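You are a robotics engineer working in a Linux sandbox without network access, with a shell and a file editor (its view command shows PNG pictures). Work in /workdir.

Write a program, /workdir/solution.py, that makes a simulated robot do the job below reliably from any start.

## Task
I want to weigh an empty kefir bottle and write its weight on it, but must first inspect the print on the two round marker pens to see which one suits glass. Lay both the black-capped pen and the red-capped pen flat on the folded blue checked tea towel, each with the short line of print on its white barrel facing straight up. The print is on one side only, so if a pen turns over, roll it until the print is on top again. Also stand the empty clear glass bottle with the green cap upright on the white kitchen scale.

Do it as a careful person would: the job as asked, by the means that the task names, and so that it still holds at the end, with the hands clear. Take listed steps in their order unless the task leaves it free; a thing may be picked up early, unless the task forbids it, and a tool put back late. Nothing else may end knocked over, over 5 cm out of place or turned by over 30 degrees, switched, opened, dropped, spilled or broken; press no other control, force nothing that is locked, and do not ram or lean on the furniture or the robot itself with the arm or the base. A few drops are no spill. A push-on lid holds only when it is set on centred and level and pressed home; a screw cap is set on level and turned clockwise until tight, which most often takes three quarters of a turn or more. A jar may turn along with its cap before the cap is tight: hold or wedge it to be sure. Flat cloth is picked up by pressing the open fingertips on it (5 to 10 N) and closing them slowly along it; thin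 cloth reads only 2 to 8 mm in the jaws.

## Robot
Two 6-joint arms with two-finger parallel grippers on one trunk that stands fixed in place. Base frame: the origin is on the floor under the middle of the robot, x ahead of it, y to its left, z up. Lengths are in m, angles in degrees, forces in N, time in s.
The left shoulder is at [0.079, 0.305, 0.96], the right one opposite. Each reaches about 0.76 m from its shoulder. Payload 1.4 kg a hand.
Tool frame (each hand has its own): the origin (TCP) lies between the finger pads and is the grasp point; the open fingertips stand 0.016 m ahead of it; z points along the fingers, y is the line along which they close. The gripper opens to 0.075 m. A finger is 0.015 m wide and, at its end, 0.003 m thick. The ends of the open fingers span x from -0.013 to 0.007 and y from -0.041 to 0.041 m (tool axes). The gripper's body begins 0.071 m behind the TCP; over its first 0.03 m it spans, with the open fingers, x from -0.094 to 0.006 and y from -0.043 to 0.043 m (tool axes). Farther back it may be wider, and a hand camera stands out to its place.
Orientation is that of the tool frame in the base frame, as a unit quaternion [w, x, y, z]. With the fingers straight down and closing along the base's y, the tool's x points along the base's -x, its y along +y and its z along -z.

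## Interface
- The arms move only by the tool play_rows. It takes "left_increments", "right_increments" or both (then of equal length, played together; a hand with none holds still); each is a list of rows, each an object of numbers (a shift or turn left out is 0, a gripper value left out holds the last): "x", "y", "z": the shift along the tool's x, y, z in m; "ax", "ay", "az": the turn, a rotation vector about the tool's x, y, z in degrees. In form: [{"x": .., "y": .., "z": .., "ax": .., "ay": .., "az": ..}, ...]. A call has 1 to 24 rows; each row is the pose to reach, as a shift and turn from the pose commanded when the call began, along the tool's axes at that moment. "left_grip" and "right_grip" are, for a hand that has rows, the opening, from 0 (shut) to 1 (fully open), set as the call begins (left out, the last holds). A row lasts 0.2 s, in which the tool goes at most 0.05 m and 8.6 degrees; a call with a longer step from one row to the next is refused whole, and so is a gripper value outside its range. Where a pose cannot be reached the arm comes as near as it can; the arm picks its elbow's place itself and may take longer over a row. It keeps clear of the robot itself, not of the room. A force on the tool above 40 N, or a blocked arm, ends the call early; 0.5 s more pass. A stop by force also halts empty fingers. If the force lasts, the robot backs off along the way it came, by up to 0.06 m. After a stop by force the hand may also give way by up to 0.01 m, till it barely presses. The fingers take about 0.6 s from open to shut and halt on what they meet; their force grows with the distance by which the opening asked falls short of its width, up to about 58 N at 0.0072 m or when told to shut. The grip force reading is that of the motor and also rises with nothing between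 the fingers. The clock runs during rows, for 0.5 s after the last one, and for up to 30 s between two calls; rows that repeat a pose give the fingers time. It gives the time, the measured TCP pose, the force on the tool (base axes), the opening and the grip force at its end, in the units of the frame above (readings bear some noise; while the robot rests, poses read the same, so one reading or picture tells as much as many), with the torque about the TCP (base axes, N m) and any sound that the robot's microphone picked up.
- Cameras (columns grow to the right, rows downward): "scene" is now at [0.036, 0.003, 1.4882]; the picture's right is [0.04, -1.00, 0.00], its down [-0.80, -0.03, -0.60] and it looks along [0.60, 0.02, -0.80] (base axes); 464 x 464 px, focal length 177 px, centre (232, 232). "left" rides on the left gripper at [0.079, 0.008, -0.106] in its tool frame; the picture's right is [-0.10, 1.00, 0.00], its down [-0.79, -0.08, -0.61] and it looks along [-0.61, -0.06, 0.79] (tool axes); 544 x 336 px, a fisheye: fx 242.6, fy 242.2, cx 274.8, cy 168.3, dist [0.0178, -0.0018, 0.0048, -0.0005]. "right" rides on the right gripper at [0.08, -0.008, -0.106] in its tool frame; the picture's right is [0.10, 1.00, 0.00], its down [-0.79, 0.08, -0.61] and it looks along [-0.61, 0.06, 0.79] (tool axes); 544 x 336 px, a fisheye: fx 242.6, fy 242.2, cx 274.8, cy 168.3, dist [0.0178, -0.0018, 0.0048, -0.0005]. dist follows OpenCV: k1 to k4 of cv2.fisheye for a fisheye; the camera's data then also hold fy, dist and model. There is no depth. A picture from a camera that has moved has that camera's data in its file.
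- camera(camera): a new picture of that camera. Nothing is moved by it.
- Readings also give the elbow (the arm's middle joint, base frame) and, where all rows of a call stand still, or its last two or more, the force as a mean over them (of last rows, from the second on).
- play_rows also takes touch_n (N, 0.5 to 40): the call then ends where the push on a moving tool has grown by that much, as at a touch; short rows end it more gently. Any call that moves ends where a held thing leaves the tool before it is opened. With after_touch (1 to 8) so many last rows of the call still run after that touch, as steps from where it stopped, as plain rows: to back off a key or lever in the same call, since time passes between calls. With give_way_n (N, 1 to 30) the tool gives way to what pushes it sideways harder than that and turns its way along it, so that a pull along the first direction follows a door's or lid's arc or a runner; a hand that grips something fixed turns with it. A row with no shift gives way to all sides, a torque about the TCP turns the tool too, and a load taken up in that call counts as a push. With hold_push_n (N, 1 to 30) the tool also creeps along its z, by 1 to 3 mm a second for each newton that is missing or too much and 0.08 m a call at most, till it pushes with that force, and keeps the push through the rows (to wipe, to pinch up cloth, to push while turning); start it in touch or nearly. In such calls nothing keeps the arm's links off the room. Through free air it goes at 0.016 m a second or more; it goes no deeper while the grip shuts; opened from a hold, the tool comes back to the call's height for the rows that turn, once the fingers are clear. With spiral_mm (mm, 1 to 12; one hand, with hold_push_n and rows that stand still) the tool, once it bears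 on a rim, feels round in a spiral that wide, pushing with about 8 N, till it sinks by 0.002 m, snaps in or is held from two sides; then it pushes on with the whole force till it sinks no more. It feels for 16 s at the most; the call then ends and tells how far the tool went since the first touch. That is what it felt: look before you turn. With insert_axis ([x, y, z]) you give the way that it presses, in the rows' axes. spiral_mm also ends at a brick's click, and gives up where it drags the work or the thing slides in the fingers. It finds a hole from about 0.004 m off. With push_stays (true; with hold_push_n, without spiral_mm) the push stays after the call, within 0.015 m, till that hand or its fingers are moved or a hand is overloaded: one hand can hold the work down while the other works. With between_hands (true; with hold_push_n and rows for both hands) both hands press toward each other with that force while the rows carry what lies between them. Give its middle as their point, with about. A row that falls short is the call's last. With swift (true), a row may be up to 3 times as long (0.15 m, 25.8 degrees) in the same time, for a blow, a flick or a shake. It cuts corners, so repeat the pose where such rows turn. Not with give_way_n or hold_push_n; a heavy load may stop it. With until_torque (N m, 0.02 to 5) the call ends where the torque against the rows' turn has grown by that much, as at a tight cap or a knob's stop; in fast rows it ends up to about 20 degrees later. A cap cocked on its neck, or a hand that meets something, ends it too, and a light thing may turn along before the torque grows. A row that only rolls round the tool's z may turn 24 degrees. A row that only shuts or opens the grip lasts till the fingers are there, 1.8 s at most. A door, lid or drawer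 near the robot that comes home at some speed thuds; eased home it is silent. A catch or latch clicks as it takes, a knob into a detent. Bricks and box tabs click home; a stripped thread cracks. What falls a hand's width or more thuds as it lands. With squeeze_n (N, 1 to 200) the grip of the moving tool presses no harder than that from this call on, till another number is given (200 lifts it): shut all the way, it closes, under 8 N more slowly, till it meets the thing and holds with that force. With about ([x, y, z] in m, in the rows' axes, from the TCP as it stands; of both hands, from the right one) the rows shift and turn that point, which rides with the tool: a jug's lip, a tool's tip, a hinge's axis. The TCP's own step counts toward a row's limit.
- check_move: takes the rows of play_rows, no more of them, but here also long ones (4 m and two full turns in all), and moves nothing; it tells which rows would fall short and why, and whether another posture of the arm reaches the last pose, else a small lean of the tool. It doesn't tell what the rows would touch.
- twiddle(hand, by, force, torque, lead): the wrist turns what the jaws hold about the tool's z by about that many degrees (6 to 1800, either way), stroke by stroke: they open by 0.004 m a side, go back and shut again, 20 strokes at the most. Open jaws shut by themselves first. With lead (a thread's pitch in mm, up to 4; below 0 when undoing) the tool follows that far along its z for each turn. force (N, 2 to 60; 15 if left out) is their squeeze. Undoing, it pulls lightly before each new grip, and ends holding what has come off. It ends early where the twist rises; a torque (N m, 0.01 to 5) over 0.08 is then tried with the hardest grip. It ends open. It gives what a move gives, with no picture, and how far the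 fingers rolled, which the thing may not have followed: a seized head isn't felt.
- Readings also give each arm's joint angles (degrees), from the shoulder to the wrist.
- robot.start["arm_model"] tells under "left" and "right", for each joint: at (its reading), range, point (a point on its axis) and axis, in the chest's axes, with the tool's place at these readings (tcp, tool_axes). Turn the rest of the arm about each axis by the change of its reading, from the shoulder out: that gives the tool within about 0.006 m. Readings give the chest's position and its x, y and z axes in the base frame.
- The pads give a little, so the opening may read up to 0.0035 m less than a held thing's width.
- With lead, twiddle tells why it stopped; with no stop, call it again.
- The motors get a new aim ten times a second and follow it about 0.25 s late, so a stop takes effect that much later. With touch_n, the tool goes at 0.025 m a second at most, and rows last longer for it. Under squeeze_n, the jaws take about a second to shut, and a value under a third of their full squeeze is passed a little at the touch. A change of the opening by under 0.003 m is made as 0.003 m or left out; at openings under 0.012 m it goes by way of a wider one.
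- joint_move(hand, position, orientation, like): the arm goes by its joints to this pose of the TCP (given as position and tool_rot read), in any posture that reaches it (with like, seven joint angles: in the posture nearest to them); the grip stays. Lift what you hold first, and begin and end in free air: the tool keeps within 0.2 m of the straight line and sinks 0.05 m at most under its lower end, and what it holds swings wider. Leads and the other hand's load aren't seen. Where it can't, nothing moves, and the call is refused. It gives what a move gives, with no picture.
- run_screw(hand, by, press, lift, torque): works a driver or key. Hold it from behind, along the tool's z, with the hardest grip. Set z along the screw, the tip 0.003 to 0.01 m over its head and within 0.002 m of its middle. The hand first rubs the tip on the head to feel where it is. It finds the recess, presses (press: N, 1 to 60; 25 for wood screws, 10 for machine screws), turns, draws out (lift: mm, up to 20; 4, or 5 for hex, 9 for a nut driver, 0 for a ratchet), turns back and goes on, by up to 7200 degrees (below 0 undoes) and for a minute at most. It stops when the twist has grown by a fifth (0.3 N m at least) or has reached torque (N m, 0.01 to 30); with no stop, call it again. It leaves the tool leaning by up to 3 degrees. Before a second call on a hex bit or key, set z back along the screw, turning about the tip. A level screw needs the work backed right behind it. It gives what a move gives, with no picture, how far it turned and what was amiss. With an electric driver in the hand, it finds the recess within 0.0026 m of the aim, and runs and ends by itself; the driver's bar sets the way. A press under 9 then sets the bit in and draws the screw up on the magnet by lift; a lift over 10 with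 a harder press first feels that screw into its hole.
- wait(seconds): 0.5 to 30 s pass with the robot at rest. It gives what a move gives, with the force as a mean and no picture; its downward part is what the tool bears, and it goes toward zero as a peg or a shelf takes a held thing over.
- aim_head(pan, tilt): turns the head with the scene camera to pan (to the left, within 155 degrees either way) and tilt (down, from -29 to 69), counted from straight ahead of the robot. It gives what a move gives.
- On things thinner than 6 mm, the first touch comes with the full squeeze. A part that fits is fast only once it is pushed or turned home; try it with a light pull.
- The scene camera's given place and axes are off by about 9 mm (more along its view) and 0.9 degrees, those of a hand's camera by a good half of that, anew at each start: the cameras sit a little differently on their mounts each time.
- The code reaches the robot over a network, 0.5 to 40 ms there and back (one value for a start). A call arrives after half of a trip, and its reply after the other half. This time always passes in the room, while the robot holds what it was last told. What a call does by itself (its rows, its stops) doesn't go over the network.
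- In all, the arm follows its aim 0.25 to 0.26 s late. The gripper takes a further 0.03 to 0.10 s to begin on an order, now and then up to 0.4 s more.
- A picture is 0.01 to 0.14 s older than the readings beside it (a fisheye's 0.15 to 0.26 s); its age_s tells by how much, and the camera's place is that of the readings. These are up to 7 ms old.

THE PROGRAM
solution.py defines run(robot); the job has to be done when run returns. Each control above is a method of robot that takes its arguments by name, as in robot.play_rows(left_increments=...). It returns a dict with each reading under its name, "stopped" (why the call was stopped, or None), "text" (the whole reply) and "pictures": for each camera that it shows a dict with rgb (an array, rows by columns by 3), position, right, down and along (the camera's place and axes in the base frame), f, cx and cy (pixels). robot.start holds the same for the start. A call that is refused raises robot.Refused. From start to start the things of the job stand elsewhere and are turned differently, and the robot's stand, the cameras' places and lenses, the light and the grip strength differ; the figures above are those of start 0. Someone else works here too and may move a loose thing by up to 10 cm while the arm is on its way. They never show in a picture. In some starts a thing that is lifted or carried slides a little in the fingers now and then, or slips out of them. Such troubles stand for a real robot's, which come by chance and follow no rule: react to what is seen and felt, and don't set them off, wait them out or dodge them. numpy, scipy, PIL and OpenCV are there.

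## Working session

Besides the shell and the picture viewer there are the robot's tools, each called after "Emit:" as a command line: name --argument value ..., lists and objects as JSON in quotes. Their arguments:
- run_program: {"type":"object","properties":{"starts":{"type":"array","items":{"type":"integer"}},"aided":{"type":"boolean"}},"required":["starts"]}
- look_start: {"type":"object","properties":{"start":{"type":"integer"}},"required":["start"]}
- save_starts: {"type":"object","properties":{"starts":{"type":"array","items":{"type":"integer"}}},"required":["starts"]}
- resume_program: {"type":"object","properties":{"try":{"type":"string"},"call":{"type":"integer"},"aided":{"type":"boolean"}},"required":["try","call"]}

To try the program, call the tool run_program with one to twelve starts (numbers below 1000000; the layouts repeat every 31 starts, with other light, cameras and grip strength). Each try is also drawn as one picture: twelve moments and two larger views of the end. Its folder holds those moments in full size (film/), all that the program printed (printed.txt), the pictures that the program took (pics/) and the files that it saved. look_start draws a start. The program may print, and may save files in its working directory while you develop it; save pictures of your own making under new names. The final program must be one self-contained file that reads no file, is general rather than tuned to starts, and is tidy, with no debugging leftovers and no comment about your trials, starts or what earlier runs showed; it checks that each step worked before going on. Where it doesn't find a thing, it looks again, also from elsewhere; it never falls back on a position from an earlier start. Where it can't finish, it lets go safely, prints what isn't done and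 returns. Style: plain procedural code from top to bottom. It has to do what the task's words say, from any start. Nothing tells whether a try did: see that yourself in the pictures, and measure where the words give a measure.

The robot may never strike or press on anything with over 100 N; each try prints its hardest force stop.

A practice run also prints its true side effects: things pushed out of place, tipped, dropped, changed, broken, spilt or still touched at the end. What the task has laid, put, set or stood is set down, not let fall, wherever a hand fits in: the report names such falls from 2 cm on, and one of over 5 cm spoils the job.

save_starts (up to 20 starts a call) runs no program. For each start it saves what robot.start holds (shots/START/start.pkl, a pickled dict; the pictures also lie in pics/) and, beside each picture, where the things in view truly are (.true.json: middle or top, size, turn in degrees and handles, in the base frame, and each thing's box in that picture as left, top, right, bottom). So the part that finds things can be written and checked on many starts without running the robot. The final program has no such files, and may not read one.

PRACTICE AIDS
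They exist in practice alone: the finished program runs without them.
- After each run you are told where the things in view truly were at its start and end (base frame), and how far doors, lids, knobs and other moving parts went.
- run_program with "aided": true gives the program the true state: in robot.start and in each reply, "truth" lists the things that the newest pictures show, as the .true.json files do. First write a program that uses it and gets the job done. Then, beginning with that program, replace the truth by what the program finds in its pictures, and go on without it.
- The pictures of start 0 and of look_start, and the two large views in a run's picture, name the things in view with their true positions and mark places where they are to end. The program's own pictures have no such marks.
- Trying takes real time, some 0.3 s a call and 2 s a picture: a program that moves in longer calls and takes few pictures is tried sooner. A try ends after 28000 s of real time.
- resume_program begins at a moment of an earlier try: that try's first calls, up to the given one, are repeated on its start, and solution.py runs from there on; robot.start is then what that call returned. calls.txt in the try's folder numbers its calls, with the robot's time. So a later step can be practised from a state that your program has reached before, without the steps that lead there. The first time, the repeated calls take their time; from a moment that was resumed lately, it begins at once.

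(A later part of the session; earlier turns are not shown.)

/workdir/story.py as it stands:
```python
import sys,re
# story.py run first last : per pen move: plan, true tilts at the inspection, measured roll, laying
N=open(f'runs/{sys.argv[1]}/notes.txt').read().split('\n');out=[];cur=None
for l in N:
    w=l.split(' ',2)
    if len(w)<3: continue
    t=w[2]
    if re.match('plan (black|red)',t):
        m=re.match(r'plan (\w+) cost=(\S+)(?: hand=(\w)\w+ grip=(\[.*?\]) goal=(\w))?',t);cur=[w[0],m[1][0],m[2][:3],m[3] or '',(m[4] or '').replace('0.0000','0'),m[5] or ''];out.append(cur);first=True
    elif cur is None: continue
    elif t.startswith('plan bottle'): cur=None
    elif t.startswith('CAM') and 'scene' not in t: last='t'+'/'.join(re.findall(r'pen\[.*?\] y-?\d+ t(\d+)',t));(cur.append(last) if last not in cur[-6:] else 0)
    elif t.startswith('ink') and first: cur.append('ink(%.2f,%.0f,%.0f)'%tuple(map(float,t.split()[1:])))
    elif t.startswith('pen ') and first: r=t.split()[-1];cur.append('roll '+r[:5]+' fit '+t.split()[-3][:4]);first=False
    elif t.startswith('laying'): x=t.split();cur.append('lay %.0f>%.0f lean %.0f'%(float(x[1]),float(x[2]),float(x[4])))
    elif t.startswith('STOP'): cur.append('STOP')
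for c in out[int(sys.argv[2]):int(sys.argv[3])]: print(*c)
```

Emit:
run_program --starts '[344,350,351,357,359,363]' --aided true

```text
start 344: the program ran to its end; ended at 607 s after 422 calls; force stops 0; side effects: none; picture: runs/023_start344/film.png
truly, at the start (base frame, m): marker pen middle [0.482, -0.401, 0.919], turned -156.0 degrees; folded tea towel middle [0.614, -0.146, 0.918], turned 27.0 degrees; marker pen middle [0.459, -0.023, 0.919], turned 101.0 degrees; glass bottle middle [0.7, 0.02, 1.023], turned -90.0 degrees; kitchen scale pan top [0.588, 0.17, 0.928], turned -90.0 degrees; kitchen scale tare button middle [0.484, 0.115, 0.929], slid to -0.0 (shut 0.0, open 0.002); kitchen scale middle [0.57, 0.17, 0.919], turned -90.0 degrees; top left unit drawer middle [0.627, 0.4, 0.786], slid to 0.0 (shut 0.0, open 0.475); right middle cupboard door middle [0.429, -0.499, 0.515], turned to 0.0 degrees (shut 0.0, open 108.0); wooden spoon middle [0.47, -0.9, 0.918], turned -90.0 degrees; second left unit drawer middle [0.627, 0.4, 0.641], slid to 0.0 (shut 0.0, open 0.475); kitchen timer middle [0.71, 0.49, 0.927], turned -80.0 degrees
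truly, at the end (base frame, m): marker pen middle [0.625, -0.164, 0.936], turned -157.0 degrees; folded tea towel middle [0.622, -0.144, 0.918], turned 25.0 degrees; marker pen middle [0.607, -0.125, 0.936], turned 24.0 degrees; glass bottle middle [0.7, 0.02, 1.023], turned -90.0 degrees; kitchen scale pan top [0.588, 0.17, 0.928], turned -90.0 degrees
truly, parts that move: kitchen scale tare button slides from 0 (shut) to 2 (open) mm: -0 at the start, -0 to -0 on the way, -0 at the end; top left unit drawer slides from 0 (shut) to 475 (open) mm: 0 at the start, 0 to 0 on the way, 0 at the end; right middle cupboard door turns from 0 (shut) to 108 (open) degrees: 0 at the start, 0 to 0 on the way, 0 at the end; second left unit drawer slides from 0 (shut) to 475 (open) mm: 0 at the start, 0 to 0 on the way, 0 at the end; left middle cupboard door turns from 0 (shut) to 108 (open) degrees: 0 at the start, 0 to 0 on the way, 0 at the end
{'red', 'black'}

start 350: the program ran to its end; ended at 375 s after 235 calls; force stops 0; side effects: none; picture: runs/023_start350/film.png
truly, at the start (base frame, m): marker pen middle [0.397, -0.209, 0.919], turned -129.0 degrees; folded tea towel middle [0.57, -0.113, 0.918], turned -5.0 degrees; marker pen middle [0.4, 0.086, 0.919], turned 160.0 degrees; glass bottle middle [0.589, 0.059, 1.023], turned -72.0 degrees; kitchen scale pan top [0.538, 0.22, 0.928], turned -90.0 degrees; kitchen scale tare button middle [0.434, 0.165, 0.929], slid to -0.0 (shut 0.0, open 0.002); kitchen scale middle [0.52, 0.22, 0.919], turned -90.0 degrees; top left unit drawer middle [0.577, 0.45, 0.786], slid to 0.0 (shut 0.0, open 0.475); second left unit drawer middle [0.577, 0.45, 0.641], slid to 0.0 (shut 0.0, open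 0.475); right middle cupboard door middle [0.379, -0.449, 0.515], turned to 0.0 degrees (shut 0.0, open 108.0); kitchen timer middle [0.66, 0.54, 0.927], turned -80.0 degrees; dial middle [0.66, 0.54, 0.958], turned to 0.0 degrees (shut 0.0, open 355.0); muslin jar cover middle [0.73, -0.44, 0.91], its own corners [[0.635, -0.378, 0.91], [0.668, -0.535, 0.91], [0.825, -0.502, 0.91], [0.792, -0.345, 0.91]], 100% lying open
truly, at the end (base frame, m): marker pen middle [0.578, -0.131, 0.936], turned -157.0 degrees; folded tea towel middle [0.574, -0.113, 0.918], turned -6.0 degrees; marker pen middle [0.561, -0.09, 0.936], turned -156.0 degrees; glass bottle middle [0.589, 0.059, 1.023], turned -72.0 degrees; kitchen scale pan top [0.538, 0.22, 0.928], turned -90.0 degrees; kitchen scale tare button middle [0.434, 0.165, 0.929], slid to -0.0 (shut 0.0, open 0.002); kitchen scale middle [0.52, 0.22, 0.919], turned -90.0 degrees; wooden spoon middle [0.42, -0.85, 0.918], turned -90.0 degrees; top left unit drawer middle [0.577, 0.45, 0.786], slid to 0.0 (shut 0.0, open 0.475); dial middle [0.66, 0.54, 0.958], turned to 0.0 degrees (shut 0.0, open 355.0); kitchen timer middle [0.66, 0.54, 0.927], turned -80.0 degrees
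truly, parts that move: kitchen scale tare button slides from 0 (shut) to 2 (open) mm: -0 at the start, -0 to -0 on the way, -0 at the end; top left unit drawer slides from 0 (shut) to 475 (open) mm: 0 at the start, 0 to 0 on the way, 0 at the end; second left unit drawer slides from 0 (shut) to 475 (open) mm: 0 at the start, 0 to 0 on the way, 0 at the end; right middle cupboard door turns from 0 (shut) to 108 (open) degrees: 0 at the start, 0 to 0 on the way, 0 at the end; dial turns from 0 (shut) to 355 (open) degrees: 0 at the start, 0 to 0 on the way, 0 at the end; left middle cupboard door turns from 0 (shut) to 108 (open) degrees: 0 at the start, 0 to 0 on the way, 0 at the end
{'red', 'black'}

start 351: the program ran to its end; ended at 483 s after 239 calls; force stops 0; side effects: marker on the floor; marker was dropped, not set down; picture: runs/023_start351/film.png
truly, at the start (base frame, m): marker pen middle [0.606, -0.311, 0.919], turned -13.0 degrees; folded tea towel middle [0.571, -0.095, 0.918], turned -158.0 degrees; marker pen middle [0.456, 0.095, 0.919], turned 167.0 degrees; glass bottle middle [0.725, 0.004, 1.023], turned -98.0 degrees; kitchen scale pan top [0.588, 0.22, 0.928], turned -90.0 degrees; kitchen scale tare button middle [0.484, 0.165, 0.929], slid to -0.0 (shut 0.0, open 0.002); kitchen scale middle [0.57, 0.22, 0.919], turned -90.0 degrees; top left unit drawer middle [0.627, 0.45, 0.786], slid to 0.0 (shut 0.0, open 0.475); right middle cupboard door middle [0.429, -0.449, 0.515], turned to 0.0 degrees (shut 0.0, open 108.0); second left unit drawer middle [0.627, 0.45, 0.641], slid to 0.0 (shut 0.0, open 0.475)
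truly, at the end (base frame, m): marker pen middle [0.572, -0.119, 0.936], turned -1.0 degrees; folded tea towel middle [0.57, -0.092, 0.918], turned -159.0 degrees; marker pen middle [0.364, 0.238, 0.01], turned -4.0 degrees; glass bottle middle [0.725, 0.004, 1.023], turned -98.0 degrees; kitchen scale pan top [0.588, 0.22, 0.928], turned -90.0 degrees; wooden spoon middle [0.47, -0.85, 0.918], turned -90.0 degrees; kitchen scale tare button middle [0.484, 0.165, 0.929], slid to -0.0 (shut 0.0, open 0.002)
truly, parts that move: kitchen scale tare button slides from 0 (shut) to 2 (open) mm: -0 at the start, -0 to -0 on the way, -0 at the end; top left unit drawer slides from 0 (shut) to 475 (open) mm: 0 at the start, 0 to 0 on the way, 0 at the end; right middle cupboard door turns from 0 (shut) to 108 (open) degrees: 0 at the start, 0 to 0 on the way, 0 at the end; second left unit drawer slides from 0 (shut) to 475 (open) mm: 0 at the start, 0 to 0 on the way, 0 at the end; left middle cupboard door turns from 0 (shut) to 108 (open) degrees: 0 at the start, 0 to 0 on the way, 0 at the end; dial turns from 0 (shut) to 355 (open) degrees: 0 at the start, 0 to 0 on the way, 0 at the end; kettle switch turns from 0 (shut) to 14 (open) degrees: 0 at the start, 0 to 0 on the way, 0 at the end
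{'black'}

start 357: the program ran to its end; ended at 392 s after 249 calls; force stops 0; side effects: none; picture: runs/023_start357/film.png
truly, at the start (base frame, m): marker pen middle [0.552, -0.337, 0.919], turned -117.0 degrees; folded tea towel middle [0.575, -0.141, 0.918], turned -152.0 degrees; marker pen middle [0.564, 0.128, 0.919], turned 9.0 degrees; glass bottle middle [0.727, 0.102, 1.023], turned 61.0 degrees; kitchen scale pan top [0.588, 0.27, 0.928], turned -90.0 degrees; kitchen scale tare button middle [0.484, 0.215, 0.929], slid to -0.0 (shut 0.0, open 0.002); kitchen scale middle [0.57, 0.27, 0.919], turned -90.0 degrees; top left unit drawer middle [0.627, 0.5, 0.786], slid to 0.0 (shut 0.0, open 0.475); right middle cupboard door middle [0.429, -0.399, 0.515], turned to 0.0 degrees (shut 0.0, open 108.0)
truly, at the end (base frame, m): marker pen middle [0.555, -0.127, 0.936], turned -132.0 degrees; folded tea towel middle [0.574, -0.14, 0.918], turned -152.0 degrees; marker pen middle [0.596, -0.171, 0.936], turned 36.0 degrees; glass bottle middle [0.727, 0.102, 1.023], turned 61.0 degrees; kitchen scale pan top [0.588, 0.27, 0.928], turned -90.0 degrees; wooden spoon middle [0.47, -0.8, 0.918], turned -90.0 degrees; kitchen scale tare button middle [0.484, 0.215, 0.929], slid to -0.0 (shut 0.0, open 0.002); kitchen scale middle [0.57, 0.27, 0.919], turned -90.0 degrees
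truly, parts that move: kitchen scale tare button slides from 0 (shut) to 2 (open) mm: -0 at the start, -0 to -0 on the way, -0 at the end; top left unit drawer slides from 0 (shut) to 475 (open) mm: 0 at the start, 0 to 0 on the way, 0 at the end; right middle cupboard door turns from 0 (shut) to 108 (open) degrees: 0 at the start, 0 to 0 on the way, 0 at the end; left middle cupboard door turns from 0 (shut) to 108 (open) degrees: 0 at the start, 0 to 0 on the way, 0 at the end
{'black', 'red'}

start 359: the program ran to its end; ended at 313 s after 210 calls; force stops 0; side effects: none; picture: runs/023_start359/film.png
truly, at the start (base frame, m): marker pen middle [0.528, -0.353, 0.919], turned 157.0 degrees; folded tea towel middle [0.601, -0.152, 0.918], turned 111.0 degrees; marker pen middle [0.509, -0.002, 0.919], turned 18.0 degrees; glass bottle middle [0.739, 0.004, 1.023], turned -92.0 degrees; kitchen scale pan top [0.588, 0.17, 0.928], turned -90.0 degrees; kitchen scale tare button middle [0.484, 0.115, 0.929], slid to -0.0 (shut 0.0, open 0.002); kitchen scale middle [0.57, 0.17, 0.919], turned -90.0 degrees; top left unit drawer middle [0.627, 0.4, 0.786], slid to 0.0 (shut 0.0, open 0.475); right middle cupboard door middle [0.429, -0.499, 0.515], turned to 0.0 degrees (shut 0.0, open 108.0); wooden spoon middle [0.47, -0.9, 0.918], turned -90.0 degrees; second left unit drawer middle [0.627, 0.4, 0.641], slid to 0.0 (shut 0.0, open 0.475)
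truly, at the end (base frame, m): marker pen middle [0.602, -0.172, 0.936], turned -169.0 degrees; folded tea towel middle [0.6, -0.148, 0.918], turned 111.0 degrees; marker pen middle [0.597, -0.125, 0.936], turned 12.0 degrees; glass bottle middle [0.739, 0.004, 1.023], turned -92.0 degrees; kitchen scale pan top [0.588, 0.17, 0.928], turned -90.0 degrees
truly, parts that move: kitchen scale tare button slides from 0 (shut) to 2 (open) mm: -0 at the start, -0 to -0 on the way, -0 at the end; top left unit drawer slides from 0 (shut) to 475 (open) mm: 0 at the start, 0 to 0 on the way, 0 at the end; right middle cupboard door turns from 0 (shut) to 108 (open) degrees: 0 at the start, 0 to 0 on the way, 0 at the end; second left unit drawer slides from 0 (shut) to 475 (open) mm: 0 at the start, 0 to 0 on the way, 0 at the end; left middle cupboard door turns from 0 (shut) to 108 (open) degrees: 0 at the start, 0 to 0 on the way, 0 at the end
{'black', 'red'}

start 363: the program ran to its end; ended at 527 s after 370 calls; force stops 0; side effects: none; picture: runs/023_start363/film.png
truly, at the start (base frame, m): marker pen middle [0.543, -0.366, 0.919], turned 140.0 degrees; folded tea towel middle [0.625, -0.163, 0.918], turned 16.0 degrees; marker pen middle [0.477, 0.065, 0.919], turned -16.0 degrees; glass bottle middle [0.613, 0.024, 1.023], turned 61.0 degrees; kitchen scale pan top [0.588, 0.22, 0.928], turned -90.0 degrees; kitchen scale tare button middle [0.484, 0.165, 0.929], slid to -0.0 (shut 0.0, open 0.002); kitchen scale middle [0.57, 0.22, 0.919], turned -90.0 degrees; top left unit drawer middle [0.627, 0.45, 0.786], slid to 0.0 (shut 0.0, open 0.475); right middle cupboard door middle [0.429, -0.449, 0.515], turned to 0.0 degrees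 (shut 0.0, open 108.0); second left unit drawer middle [0.627, 0.45, 0.641], slid to 0.0 (shut 0.0, open 0.475)
truly, at the end (base frame, m): marker pen middle [0.625, -0.184, 0.936], turned 179.0 degrees; folded tea towel middle [0.632, -0.166, 0.918], turned 17.0 degrees; marker pen middle [0.628, -0.14, 0.936], turned 0.0 degrees; glass bottle middle [0.613, 0.024, 1.023], turned 61.0 degrees; kitchen scale pan top [0.588, 0.22, 0.928], turned -90.0 degrees; kitchen scale tare button middle [0.484, 0.165, 0.929], slid to -0.0 (shut 0.0, open 0.002); wooden spoon middle [0.47, -0.85, 0.918], turned -90.0 degrees
truly, parts that move: kitchen scale tare button slides from 0 (shut) to 2 (open) mm: -0 at the start, -0 to -0 on the way, -0 at the end; top left unit drawer slides from 0 (shut) to 475 (open) mm: 0 at the start, 0 to 0 on the way, 0 at the end; right middle cupboard door turns from 0 (shut) to 108 (open) degrees: 0 at the start, 0 to 0 on the way, 0 at the end; second left unit drawer slides from 0 (shut) to 475 (open) mm: 0 at the start, 0 to 0 on the way, 0 at the end; left middle cupboard door turns from 0 (shut) to 108 (open) degrees: 0 at the start, 0 to 0 on the way, 0 at the end
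{'black', 'red'}
```

```bash
cd /workdir && cp dev/final_v1.py solution.py; for s in 344 350 351 357 359 363; do echo == $s; python3 story.py 023_start$s 0 400 | sed 's/ ink([^)]*)//; s/ fit [0-9.]*//' | cut -c1-150; done
```

```text
== 344
18 b 3.6 r [180 38 0 0] t t0/0 roll 0.521
21 b 2.7 r [180 38 17 0] t t0/0 roll -1.07 t1/0 lay -34>0 lean -18 t35/0 t36/0
53 b 2.1 r [180 38 0 0] t t36/0 roll 39.68
60 b 2.1 r [180 38 -17 0] t t36/0 roll 43.01 lay 35>0 lean 18 t2/0 t1/0
98 b 2.1 r [180 38 0 0] t t0/0 roll 0.374
106 r 3.9 r [0 38 0 0] t t0/0 roll 0.541
110 r 6.7 r [0 38 4 0] t t0/0 roll 0.905 t0/2 lay 39>26 lean -18 t0/21 t0/22
141 r 1.9 r [0 34 17 -0.042] t t54/18 roll -20.6
149 r 1.9 r [0 34 -17 -0.042] t t54/18 roll -20.5 lay -17>0 lean 0 t54/1 t54/0
185 r 1.9 r [0 34 0 -0.042] t t54/0 roll -1.1
192 b 3.2 r [180 38 0 0] t t54/0 roll 60.55
199 b 2.2 r [180 38 -17 0] t t54/0 roll 61.11 lay 53>18 lean 18 t19/0
235 b 2.1 r [180 38 -17 0] t t18/54 roll 19.38 lay 17>0 lean 0 t1/54
274 b 2.1 r [180 38 0 0] t t0/54 roll -0.86
281 r 3.1 r [0 34 0 -0.042] t t0/54 roll 59.13
288 r 2.4 r [0 34 17 -0.042] t t0/54 roll 57.58 t18/54 t18/55 lay 54>18 lean -18 t18/20 t18/18
323 r 2.1 r [0 34 17 -0.042] t t18/18 roll 19.45 lay 18>0 lean 0 t18/2 t18/1
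359 r 2.1 r [0 34 0 -0.042] t t18/0 roll -1.08
366 b 3.2 r [180 38 0 0] t t18/0 roll 17.15
373 b 2.2 r [180 38 -17 0] t t18/0 roll 20.47 lay 17>0 lean 0 t1/0
409 b 2.2 r [180 38 0 0] t t0/0 roll -1.10
416 r 2.9 r [0 34 0 -0.042] t t0/0 roll -0.84
== 350
18 b 2.9 r [180 30 0 0] t t0/0 roll -2.01
21 b 1.7 r [180 30 -17 0] t t0/0 roll 0.687 lay 35>0 lean 18 t34/0 t36/0
53 b 1.1 r [180 34 0 0] t t36/0 roll -41.4
61 b 1.6 r [180 34 17 0] t t36/0 roll -40.7 lay -36>0 lean -18 t2/0 t0/0
95 b 1.5 r [180 34 -4 0] t t0/0 roll -0.65
102 r 5.0 r [180 38 4 0] t t0/0 roll 0.723
108 r 5.5 l [180 22 -17 0] c t0/0 roll 1.447 t0/6 lay 31>18 lean 0 t0/19
140 r 2.9 r [180 30 -17 0] t t0/18 roll -19.7 t0/20 lay 16>0 lean -0 t0/35 t0/36
178 r 1.1 r [180 34 0 0] t t0/36 roll -40.5
186 r 1.4 r [180 34 17 0] t t0/36 roll -41.3 lay -35>0 lean -18 t0/1 t0/0
222 r 1.1 r [180 34 0 0] t t0/0 roll -0.31
229 b 2.5 r [180 34 0 0] t t0/0 roll -1.09
== 351
18 b 3.1 r [0 34 4 0] t t0/0 roll 0.604
21 b 2.2 r [0 38 -17 0] t t0/0 roll -0.33 lay -36>0 lean 18 t35/0 t37/0
53 b 1.5 r [0 34 4 0] t t36/0 roll 39.71
60 b 1.4 r [0 34 17 0] t t36/0 roll 39.1 lay 35>0 lean -18 t2/0 t1/0
95 b 1.5 r [0 34 4 0] t t0/0 roll -0.26
102 r 5.9 l [180 18 0 0] c t0/0 roll -0.40
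105 r 4.7 l [180 14 -17 0] c t0/0 roll -0.77 t0/1 lay 37>18 lean 0 t0/17 t0/18
136 r 4.2 r [180 38 -17 0] t t0/36
177 b 2.5 r [0 38 0 0] t t0/36 roll -0.09
== 357
18 b 3.2 r [180 30 0 0] t t0/0 roll -0.70
21 b 7.9 r [0 -18 -4 0] t t0/0 roll -3.42 t14/0 lay -26>23 lean 18 t22/0
55 b 20. r [180 18 -14 0] t t18/0 roll 20.21
64 b 1.7 r [180 30 -17 0] t t18/0 roll 19.9 t17/0 lay 17>0 lean 0 t1/0
99 b 1.1 r [180 34 0 0] t t0/0 roll 0.124
106 r 6.9 l [0 30 -4 0] c t0/0 roll 1.058
109 r 5.4 l [0 30 -17 0] c t0/0 roll 1.523 t0/4 lay -34>0 lean 18 t0/37
142 r 4.0 r [0 34 0 0] t t0/36 roll 41.58 t0/37 lay 0>0 lean -0
184 r 1.9 r [0 38 0 0] t t0/36 roll 37.89
192 r 2.7 r [0 34 17 -0.042] t t0/36 roll 38.84 lay 35>0 lean -18 t0/2 t0/0
236 r 1.9 r [0 38 0 0] t t0/0 roll -0.32
243 b 2.2 r [180 34 0 0] t t0/0 roll -1.92
== 359
18 b 3.2 r [180 34 0 0] t t0/0 roll 0.341
21 b 2.2 r [180 34 17 0] t t0/0 roll -1.50 t4/0 lay -34>0 lean -18 t37/0 t38/0
54 b 1.5 r [180 38 0 0] t t36/0 roll 43.09
62 b 1.5 r [180 38 -17 0] t t36/0 roll 36.37 lay 35>0 lean 18 t2/0 t1/0
103 b 1.5 r [180 38 0 0] t t0/0 roll 0.514
110 r 2.9 r [0 34 0 0] t t0/0 roll 1.439
114 r 1.9 r [0 34 17 0] t t0/0 roll 1.331 t0/1 lay 35>0 lean -18 t0/33 t0/34
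146 r 1.5 r [0 38 0 0] t t0/36 roll -42.4
154 r 1.8 r [0 38 -17 0] t t0/36 roll -42.2 lay -35>0 lean 18 t0/2 t0/1
197 r 1.5 r [0 38 0 0] t t0/0 roll -1.20
204 b 2.5 r [180 38 0 0] t t0/0 roll -0.72
== 363
18 b 3.9 r [180 38 4 0] t t0/0 roll 1.842
21 b 2.6 r [180 38 17 0] t t0/0 roll 0.539 t2/0 lay -34>0 lean -18 t34/0 t36/0
55 b 2.4 r [180 38 4 0] t t36/0 roll 42.59
63 b 5.0 r [180 38 -14 0] t t36/0 roll 36.93 t37/0 lay 33>0 lean 18 t5/0 t4/0
100 b 2.4 r [180 38 4 0] t t54/0 roll None
108 b 5.0 r [180 38 -14 0] t t54/0 roll 55.04 t53/0 lay 50>18 lean 18 t22/0 t21/0
144 b 3.0 r [180 38 -14 0] t t18/0 roll 21.95 t0/0 lay 14>0 lean -0 t13/0 t14/0
184 b 2.4 r [180 38 4 0] t t18/0 roll -17.5
191 b 2.8 r [180 38 17 0] t t18/0 roll -18.7 lay -17>0 lean -0 t2/0 t0/0
228 b 2.4 r [180 38 4 0] t t0/0 roll 0.143
235 r 6.7 l [0 18 0 0] c t0/0 roll 1.807
238 r 5.6 l [0 18 -17 0] c t0/0 roll 1.201 t0/3 lay -34>0 lean 18 t0/36 t0/37
270 r 4.5 r [0 38 0 -0.042] t t0/36 roll 38.4 lay -0>0 lean -0 t0/37
311 r 2.4 r [0 38 0 -0.042] t t0/36 roll 38.2
319 r 2.3 r [0 34 17 -0.042] t t0/36 roll 39.18 lay 35>0 lean -18 t0/3 t0/2
357 r 2.4 r [0 38 0 -0.042] t t0/0 roll -0.46
364 b 4.5 r [180 38 0 0] t t0/0 roll 1.414
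```

```bash
cd /workdir && ls && ls runs 2>/dev/null | tail -30; wc -l src/*.py
```

```text
__pycache__
build.sh
chk.py
dev
e.py
ev.sh
fin.py
final.sh
grid.py
mont.py
nb.sh
nn.sh
off.py
pics
rep.py
runs
seq.py
shots
solution.py
src
start0
story.py
t1.py
t10.py
t11.py
t12.py
t13.py
t14.py
t15.py
t16.py
t17.py
t18.py
t19.py
t2.py
t20.py
t21.py
t22.py
t23.py
t3.py
t4.py
t5.py
t6.py
t7.py
t8.py
t9.py
tab.py
tl.py
tt.py
v
018_start310
018_start311
018_start312
018_start313
018_start314
018_start315
018_start316
018_start317
018_start318
018_start319
019_start320
019_start321
019_start322
019_start323
019_start324
019_start325
019_start326
019_start327
019_start328
019_start329
019_start330
020_start322
021_start322
022_start322
023_start344
023_start350
023_start351
023_start357
023_start359
023_start363
  177 src/a_head.py
  565 src/b_vision.py
  195 src/c_motion.py
  195 src/d_survey.py
  393 src/e_pens.py
  230 src/f_bottle.py
   26 src/z_run.py
 1781 total
```

```bash
cd /workdir && cat src/a_head.py src/c_motion.py
```

```text
"""Lays two marker pens on a tea towel, print up, and stands a glass bottle on a kitchen scale.

The head camera's picture of the speckled counter serves as a map.  Each hand picture is matched
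to that map, which tells where the soft arm truly is, and the fingers in the picture tell how the
camera sits on the hand.  Lengths are in metres and angles in degrees.  A pose is a pair of a
position and a rotation matrix.
"""
import cv2
import numpy as np
from scipy.optimize import least_squares
from scipy.spatial.transform import Rotation

# The robot
HANDS = ('left', 'right')
OUTWARD = {'left': 1, 'right': -1}
ARM_BASE = {'left': np.array([0.06, 0.3, 0.96]), 'right': np.array([0.06, -0.3, 0.96])}
SHOULDER_OUT, UPPER_ARM, FOREARM, WRIST = 0.02, 0.264, 0.2522, 0.074
ELBOW_STRAIGHT = 13.75
TOOL_OFFSET = np.array([0.044, 0.0, 0.1665])
JOINT_LOW = np.array([-100.0, -40.0, 20.0, -87.0, -87.0, -117.0])
JOINT_HIGH = np.array([100.0, 110.0, 150.0, 87.0, 87.0, 117.0])
FULL_OPENING = 0.075
FINGERTIP = np.array([0.003, 0.0, 0.016])
# A finger in the tool frame: along z, its thickness and the x of its pad's flared edge.
FINGER_Z = np.array([-0.040, -0.032, -0.024, -0.016, -0.008, 0.0, 0.008, 0.016])
FINGER_THICKNESS = np.array([0.0192, 0.016, 0.0125, 0.009, 0.0061, 0.005, 0.0038, 0.0024])
FINGER_FLARE = np.array([-0.0543, -0.0462, -0.0378, -0.0308, -0.0247, -0.0178, -0.0092, 0.0006])
# Balls (x, y, z, radius) in the tool frame that cover the hand; the last one is its camera.
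HAND_BALLS = np.array([
    [-0.010, 0.020, -0.010, 0.024], [-0.010, -0.020, -0.010, 0.024],
    [-0.040, 0.025, -0.052, 0.030], [-0.040, -0.025, -0.052, 0.030],
    [-0.074, 0.030, -0.085, 0.028], [-0.074, -0.030, -0.085, 0.028],
    [-0.012, 0.030, -0.075, 0.028], [-0.012, -0.030, -0.075, 0.028],
    [-0.052, 0.0, -0.120, 0.045], [-0.044, 0.0, -0.166, 0.042],
    [0.035, 0.0, -0.118, 0.015], [0.087, 0.0, -0.115, 0.020]])

# The things
PENS = ('black', 'red')
COUNTER_Z = 0.91
TOWEL_SIZE, TOWEL_HEIGHT = (0.161, 0.161), 0.0165
SCALE_SIZE, SCALE_HEIGHT, PAN_OFFSET = (0.22, 0.17), 0.018, 0.018
PEN_HALF, PEN_RADIUS = 0.0675, 0.0087
BARREL_FROM, BARREL_TO, BARREL_RADIUS = -0.0586, 0.0185, 0.0081
PRINT_MIDDLE, INK_OFFSET = -0.0195, 8.7
BOTTLE_RADIUS, BOTTLE_HEIGHT = 0.033, 0.229
CAP_RADIUS, CAP_LENGTH, CAP_HEIGHT = 0.018, 0.016, 0.221
BOWL_RADIUS, BOWL_HEIGHT = 0.056, 0.059
GRANITE_COLOUR = np.array([0.725, 0.625, 0.465])

# The map of the counter
CELL = 0.002
MAP_ORIGIN = np.array([0.2, -0.8])
MAP_XY = MAP_ORIGIN + CELL * np.moveaxis(np.mgrid[:400, :800], 0, -1)

UP = np.array([0.0, 0.0, 1.0])


# ---------------------------------------------------------------- geometry

def unit(v):
    return v / (np.linalg.norm(v, axis=-1, keepdims=True) + 1e-12)


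def wrap(angle):
    return (angle + 180.0) % 360.0 - 180.0


def turn(axis, angle):
    """Rotation matrices about the axis with this index, for one angle or an array of them."""
    a = np.radians(np.asarray(angle, float))
    i, j = (axis + 1) % 3, (axis + 2) % 3
    matrix = np.zeros(a.shape + (3, 3))
    matrix[..., axis, axis] = 1.0
    matrix[..., i, i] = matrix[..., j, j] = np.cos(a)
    matrix[..., j, i], matrix[..., i, j] = np.sin(a), -np.sin(a)
    return matrix


def from_rotvec(vector):
    return Rotation.from_rotvec(vector, degrees=True).as_matrix()


def to_rotvec(matrix):
    return Rotation.from_matrix(matrix).as_rotvec(degrees=True)


def apply(matrix, vector):
    return np.einsum('...ij,...j->...i', matrix, vector)


def heading_vector(heading):
    return turn(2, heading)[..., 0]


def heading_of(vector):
    return np.degrees(np.arctan2(vector[..., 1], vector[..., 0]))


def at_height(place, z):
    place = np.asarray(place, float)
    return np.concatenate([place[..., :2], np.full(place.shape[:-1] + (1,), z)], -1)


def flat_distance(a, b):
    return np.linalg.norm(a[..., :2] - b[..., :2], axis=-1)


def hand_axes(heading, tilt, lean=0.0):
    """Fingers down, then tilted ahead toward the heading, then leaned about the heading."""
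    return turn(2, heading) @ turn(0, lean) @ turn(1, 180.0 - np.asarray(tilt, float))


def inside_by(slab, points):
    """How far points lie within the outline of the towel or scale (below 0: outside)."""
    local = (points[..., :2] - slab['centre'][:2]) @ turn(2, slab['heading'])[:2, :2]
    return np.min(np.array(slab['size']) / 2 - np.abs(local), axis=-1)


def pen_points(centre, heading, count=7):
    along = np.linspace(-PEN_HALF, PEN_HALF, count)[:, None]
    return centre[..., None, :] + along * heading_vector(heading)[..., None, :]


# ---------------------------------------------------------------- kinematics

def joints_for(hand, position, axes, elbow_range=(0.0, 200.0)):
    """Joint angles for poses; the elbow stops at the end of its range if one is too far or near."""
    wrist = position - apply(axes, TOOL_OFFSET) - ARM_BASE[hand]
    swing = heading_of(wrist)
    local = turn(2, -swing) @ axes
    pitch = np.arctan2(local[..., 0, 2], local[..., 2, 2]) % (2 * np.pi)
    sideways = np.arcsin(np.clip(local[..., 1, 2], -1, 1))
    roll = np.arctan2(local[..., 1, 0], local[..., 1, 1])
    out = np.hypot(wrist[..., 0], wrist[..., 1]) - SHOULDER_OUT - WRIST * np.sin(pitch)
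    up = wrist[..., 2] - WRIST * np.cos(pitch)
    cosine = (out ** 2 + up ** 2 - UPPER_ARM ** 2 - FOREARM ** 2) / (2 * UPPER_ARM * FOREARM)
    bend = np.clip(np.arccos(np.clip(cosine, -1, 1)),
                   *np.radians(np.array(elbow_range) - ELBOW_STRAIGHT))
    shoulder = np.arctan2(out, up) - np.arctan2(FOREARM * np.sin(bend),
                                                UPPER_ARM + FOREARM * np.cos(bend))
    angles = [np.radians(swing), shoulder, bend, pitch - shoulder - bend, sideways, roll]
    return np.degrees(np.stack(angles, -1)) + [0, 0, ELBOW_STRAIGHT, -ELBOW_STRAIGHT, 0, 0]


def arm_chain(hand, joints):
    """The shoulder, the elbow and the two wrist points, and the axes of the last wrist link."""
    swing = turn(2, joints[..., 0])
    points = [ARM_BASE[hand] + SHOULDER_OUT * swing[..., 0]]
    slopes = np.cumsum(joints[..., 1:4], -1) - [0, ELBOW_STRAIGHT, 0]
    for i, length in enumerate((UPPER_ARM, FOREARM, WRIST)):
        link = swing @ turn(1, slopes[..., i])
        points.append(points[-1] + length * link[..., 2])
    return points, link


def pose_for(hand, joints):
    points, link = arm_chain(hand, joints)
    axes = link @ turn(0, -joints[..., 4]) @ turn(2, joints[..., 5])
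    return points[-1] + apply(axes, TOOL_OFFSET), axes


def joint_margin(hand, position, axes):
    """Degrees that are left to the nearest joint limit (below 0: out of reach)."""
    joints = joints_for(hand, position, axes)
    return np.minimum(joints - JOINT_LOW, JOINT_HIGH - joints).min(-1)


def arm_balls(hand, position, axes):
    """Middles and radii of balls that cover the hand and the arm."""
    (shoulder, elbow, wrist, hub), link = arm_chain(hand, joints_for(hand, position, axes))
    arm = [hub + 0.065 * link[..., 0], wrist + 0.04 * link[..., 0]]
    arm += [wrist + share * (elbow - wrist) for share in np.linspace(0, 1, 6)]
    arm += [elbow + share * (shoulder - elbow) for share in (0.2, 0.4, 0.6, 0.8)]
    on_hand = position[..., None, :] + apply(axes[..., None, :, :], HAND_BALLS[:, :3])
    radii = np.r_[HAND_BALLS[:, 3], np.full(len(arm), 0.04)]
    return np.concatenate([on_hand, np.stack(arm, -2)], -2), radii


# ---------------------------------------------------------------- moving

def read_pose(rig, hand):
    w, x, y, z = rig['now'][hand + '_tool_rot']
    return np.array(rig['now'][hand + '_position']), Rotation.from_quat([x, y, z, w]).as_matrix()


def true_pose(rig, hand):
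    (position, axes), (shift, twist) = read_pose(rig, hand), rig['error'][hand]
    return position + shift, axes @ twist


def new_rig(robot):
    rig = {'robot': robot, 'now': robot.start, 'mount': {}, 'gain': {}, 'things': {}, 'done': set(),
           'tries_left': {colour: 24 for colour in PENS},
           'error': {hand: (np.zeros(3), np.eye(3)) for hand in HANDS}}
    rig['aim'] = {hand: read_pose(rig, hand) for hand in HANDS}
    return rig


def as_read(rig, hand, position, axes):
    """What the arm reads when it truly is at this pose."""
    shift, twist = rig['error'][hand]
    return position - shift, axes @ twist.T


def within_limits(hand, position, axes):
    """The pose itself, or a near one that the joints allow."""
    joints = joints_for(hand, position, axes, (JOINT_LOW[2], JOINT_HIGH[2]))
    return pose_for(hand, np.clip(joints, JOINT_LOW, JOINT_HIGH))


def still_picture(rig, name):
    """A picture taken when the arms have had time to come to rest."""
    rig['now'] = rig['robot'].wait(seconds=1.6)
    return rig['robot'].camera(camera=name)['pictures'][name]


def look(rig, name):
    """A new view.  That of a hand renews where it truly is, and is repeated if that has jumped."""
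    if name == 'scene':
        return make_view(rig, name, still_picture(rig, name))
    for _ in range(3):
        before = rig['error'][name][0]
        view = locate_hand(rig, name, make_view(rig, name, still_picture(rig, name)))
        if abs(rig['error'][name][0][2] - before[2]) < 0.005:
            break
    return view


def play(rig, hand, poses, opening=None, **options):
    """Plays commanded poses, one to a row.  Returns False if the robot stopped on the way."""
    if opening is not None:
        options[hand + '_grip'] = float(np.clip(opening / FULL_OPENING, 0.0, 1.0))
    for first in range(0, len(poses), 24):
        origin, frame = rig['aim'][hand]
        part = poses[first:first + 24]
        rows = [dict(zip(('x', 'y', 'z', 'ax', 'ay', 'az'),
                         np.r_[frame.T @ (position - origin), to_rotvec(frame.T @ axes)].tolist()))
                for position, axes in part]
        try:
            reply = rig['now'] = rig['robot'].play_rows(**{hand + '_increments': rows}, **options)
        except rig['robot'].Refused as refusal:
            print('The robot refused a move:', refusal)
            return False
        if reply['stopped'] or any(key.startswith(hand + ' hand out of reach') for key in reply):
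            note('STOPPED', reply['stopped'], [(k, v) for k, v in reply.items() if 'reach' in k])  # DEV
            rig['aim'][hand] = read_pose(rig, hand)
            return False
        rig['aim'][hand] = part[-1]
    return True


def set_jaws(rig, hand, opening, **options):
    return play(rig, hand, [rig['aim'][hand]], opening, **options)


def path_between(hand, start, goal, speed):
    """Poses at 0.2 s intervals: on a straight line where the arm allows, else joint by joint."""
    twist = to_rotvec(start[1].T @ goal[1])
    seconds = max(np.linalg.norm(goal[0] - start[0]) / speed,
                  np.linalg.norm(twist) / min(32.0, 500 * speed))
    count = int(np.ceil(seconds * 1.3 / 0.2)) + 1
    while True:
        even = np.linspace(0.0, 1.0, count + 1)[:, None]
        share = even - 0.3 * np.sin(2 * np.pi * even) / (2 * np.pi)
        positions = start[0] + share * (goal[0] - start[0])
        axes = start[1] @ from_rotvec(share * twist)
        if joint_margin(hand, positions[1:], axes[1:]).min() < -1.0:
            ends = joints_for(hand, *start), joints_for(hand, *goal)
            positions, axes = pose_for(hand, ends[0] + share * (ends[1] - ends[0]))
        positions[1:], axes[1:] = within_limits(hand, positions[1:], axes[1:])
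        shifts = np.linalg.norm(np.diff(positions, axis=0), axis=1)
        turns = np.linalg.norm(to_rotvec(axes[:-1].transpose(0, 2, 1) @ axes[1:]), axis=1)
        if (shifts.max() < 0.048 and turns.max() < 8.0) or count > 200:
            return list(zip(positions[1:], axes[1:]))
        count += 2


def path_through(rig, hand, goals, speed):
    """Commanded poses that lead the hand truly through the goals."""
    poses = [rig['aim'][hand]]
    for goal in goals:
        command = within_limits(hand, *as_read(rig, hand, *goal))
        poses += path_between(hand, poses[-1], command, speed)
    return poses[1:]


def move(rig, hand, goals, speed=0.06, opening=None):
    return play(rig, hand, path_through(rig, hand, goals, speed), opening)


def bottle_gap(rig, hand, position, axes):
    """The room between the arm at a true pose and the standing bottle."""
    bottle = rig['things'].get('bottle')
    if bottle is None:
        return np.ones(position.shape[:-1])
    middles, radii = arm_balls(hand, position, axes)
    height = middles[..., 2] - bottle['foot'][2]
    girth = np.interp(height - 0.5 * radii, [0.14, 0.2], [BOTTLE_RADIUS, CAP_RADIUS])
    beside = np.maximum(flat_distance(middles, bottle['foot']) - girth, 0.0)
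    return (np.hypot(beside, np.maximum(height - BOTTLE_HEIGHT, 0.0)) - radii).min(-1)


def drawn_back(hand, pose, distance):
    """The pose, shifted level toward the arm's base but not closer to it than 0.27 m."""
    out = at_height(pose[0] - ARM_BASE[hand], 0.0)
    return pose[0] - unit(out) * np.clip(np.linalg.norm(out) - 0.27, 0.0, distance), pose[1]


def travel(rig, hand, goal, speed=0.18, opening=None):
    """Goes to a pose through free air, swinging in toward the robot if the bottle is in the way."""
    start = true_pose(rig, hand)
    best_gap, best_path = -np.inf, None
    enough = min(0.04, bottle_gap(rig, hand, *start), bottle_gap(rig, hand, *goal)) - 0.004
    for distance in (0.0, 0.04, 0.08, 0.14, 0.25):
        detour = [drawn_back(hand, pose, distance) for pose in (start, goal)] if distance else []
        path = path_through(rig, hand, detour + [goal], speed)
        positions, axes = map(np.array, zip(*path))
        gap = bottle_gap(rig, hand, positions + rig['error'][hand][0], axes).min()
        if gap > best_gap + 0.002:
            best_gap, best_path = gap, path
        if gap >= enough:
            break
    note('travel', hand, goal[0], 'gap', best_gap, 'detour', distance)  # DEV
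    return play(rig, hand, best_path, opening)


def lag_of(rig, hand):
    """How far the command lies from where the hand is: a shift and a turn in the tool's axes."""
    aim, now = rig['aim'][hand], read_pose(rig, hand)
    return now[1].T @ (aim[0] - now[0]), to_rotvec(now[1].T @ aim[1])


def nudge(rig, hand, goal, speed=0.03, most_lag=0.012):
    """Shifts the command by what the hand still lacks, so that the joints' lag is made up."""
    shift, twist = lag_of(rig, hand)
    position, axes = within_limits(hand, *as_read(rig, hand, *goal))
    target = within_limits(hand, position + axes @ np.clip(shift, -most_lag, most_lag),
                           axes @ from_rotvec(np.clip(twist, -200 * most_lag, 200 * most_lag)))
    return play(rig, hand, path_between(hand, rig['aim'][hand], target, speed))


def settle(rig, hand, goal, across=0.001, height=0.002, tries=6):
    """Nudges the hand until it is at the goal, across its jaws and in height, within bounds."""
    for _ in range(tries):
        position, axes = true_pose(rig, hand)
        miss = goal[0] - position
        note('  settle', miss @ axes[:, 1] * 1e3, miss * 1e3, to_rotvec(axes.T @ goal[1]))  # DEV
        close = np.linalg.norm(miss) < 0.006 and np.linalg.norm(to_rotvec(axes.T @ goal[1])) < 2
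        if close and abs(miss @ axes[:, 1]) < across and abs(miss[2]) < height:
            break
        if not nudge(rig, hand, goal):
            return False
    return True


def rise(rig, hand, z, speed=0.08):
    """Takes the hand straight up to at least this height."""
    position, axes = true_pose(rig, hand)
    return position[2] > z - 0.008 or move(rig, hand, [(at_height(position, z), axes)], speed)


def park(rig, hand):
    """Takes the hand out to the side, clear of the counter and of the head camera's view."""
    heading = 50.0 * OUTWARD[hand]
    goal = (at_height(ARM_BASE[hand] + 0.29 * heading_vector(heading), COUNTER_Z + 0.14),
            hand_axes(heading, 15.0))
    for _ in range(3):
        if np.linalg.norm(true_pose(rig, hand)[0] - goal[0]) < 0.05:
            return
        rise(rig, hand, COUNTER_Z + 0.085, 0.12)
        travel(rig, hand, goal, 0.2)
```

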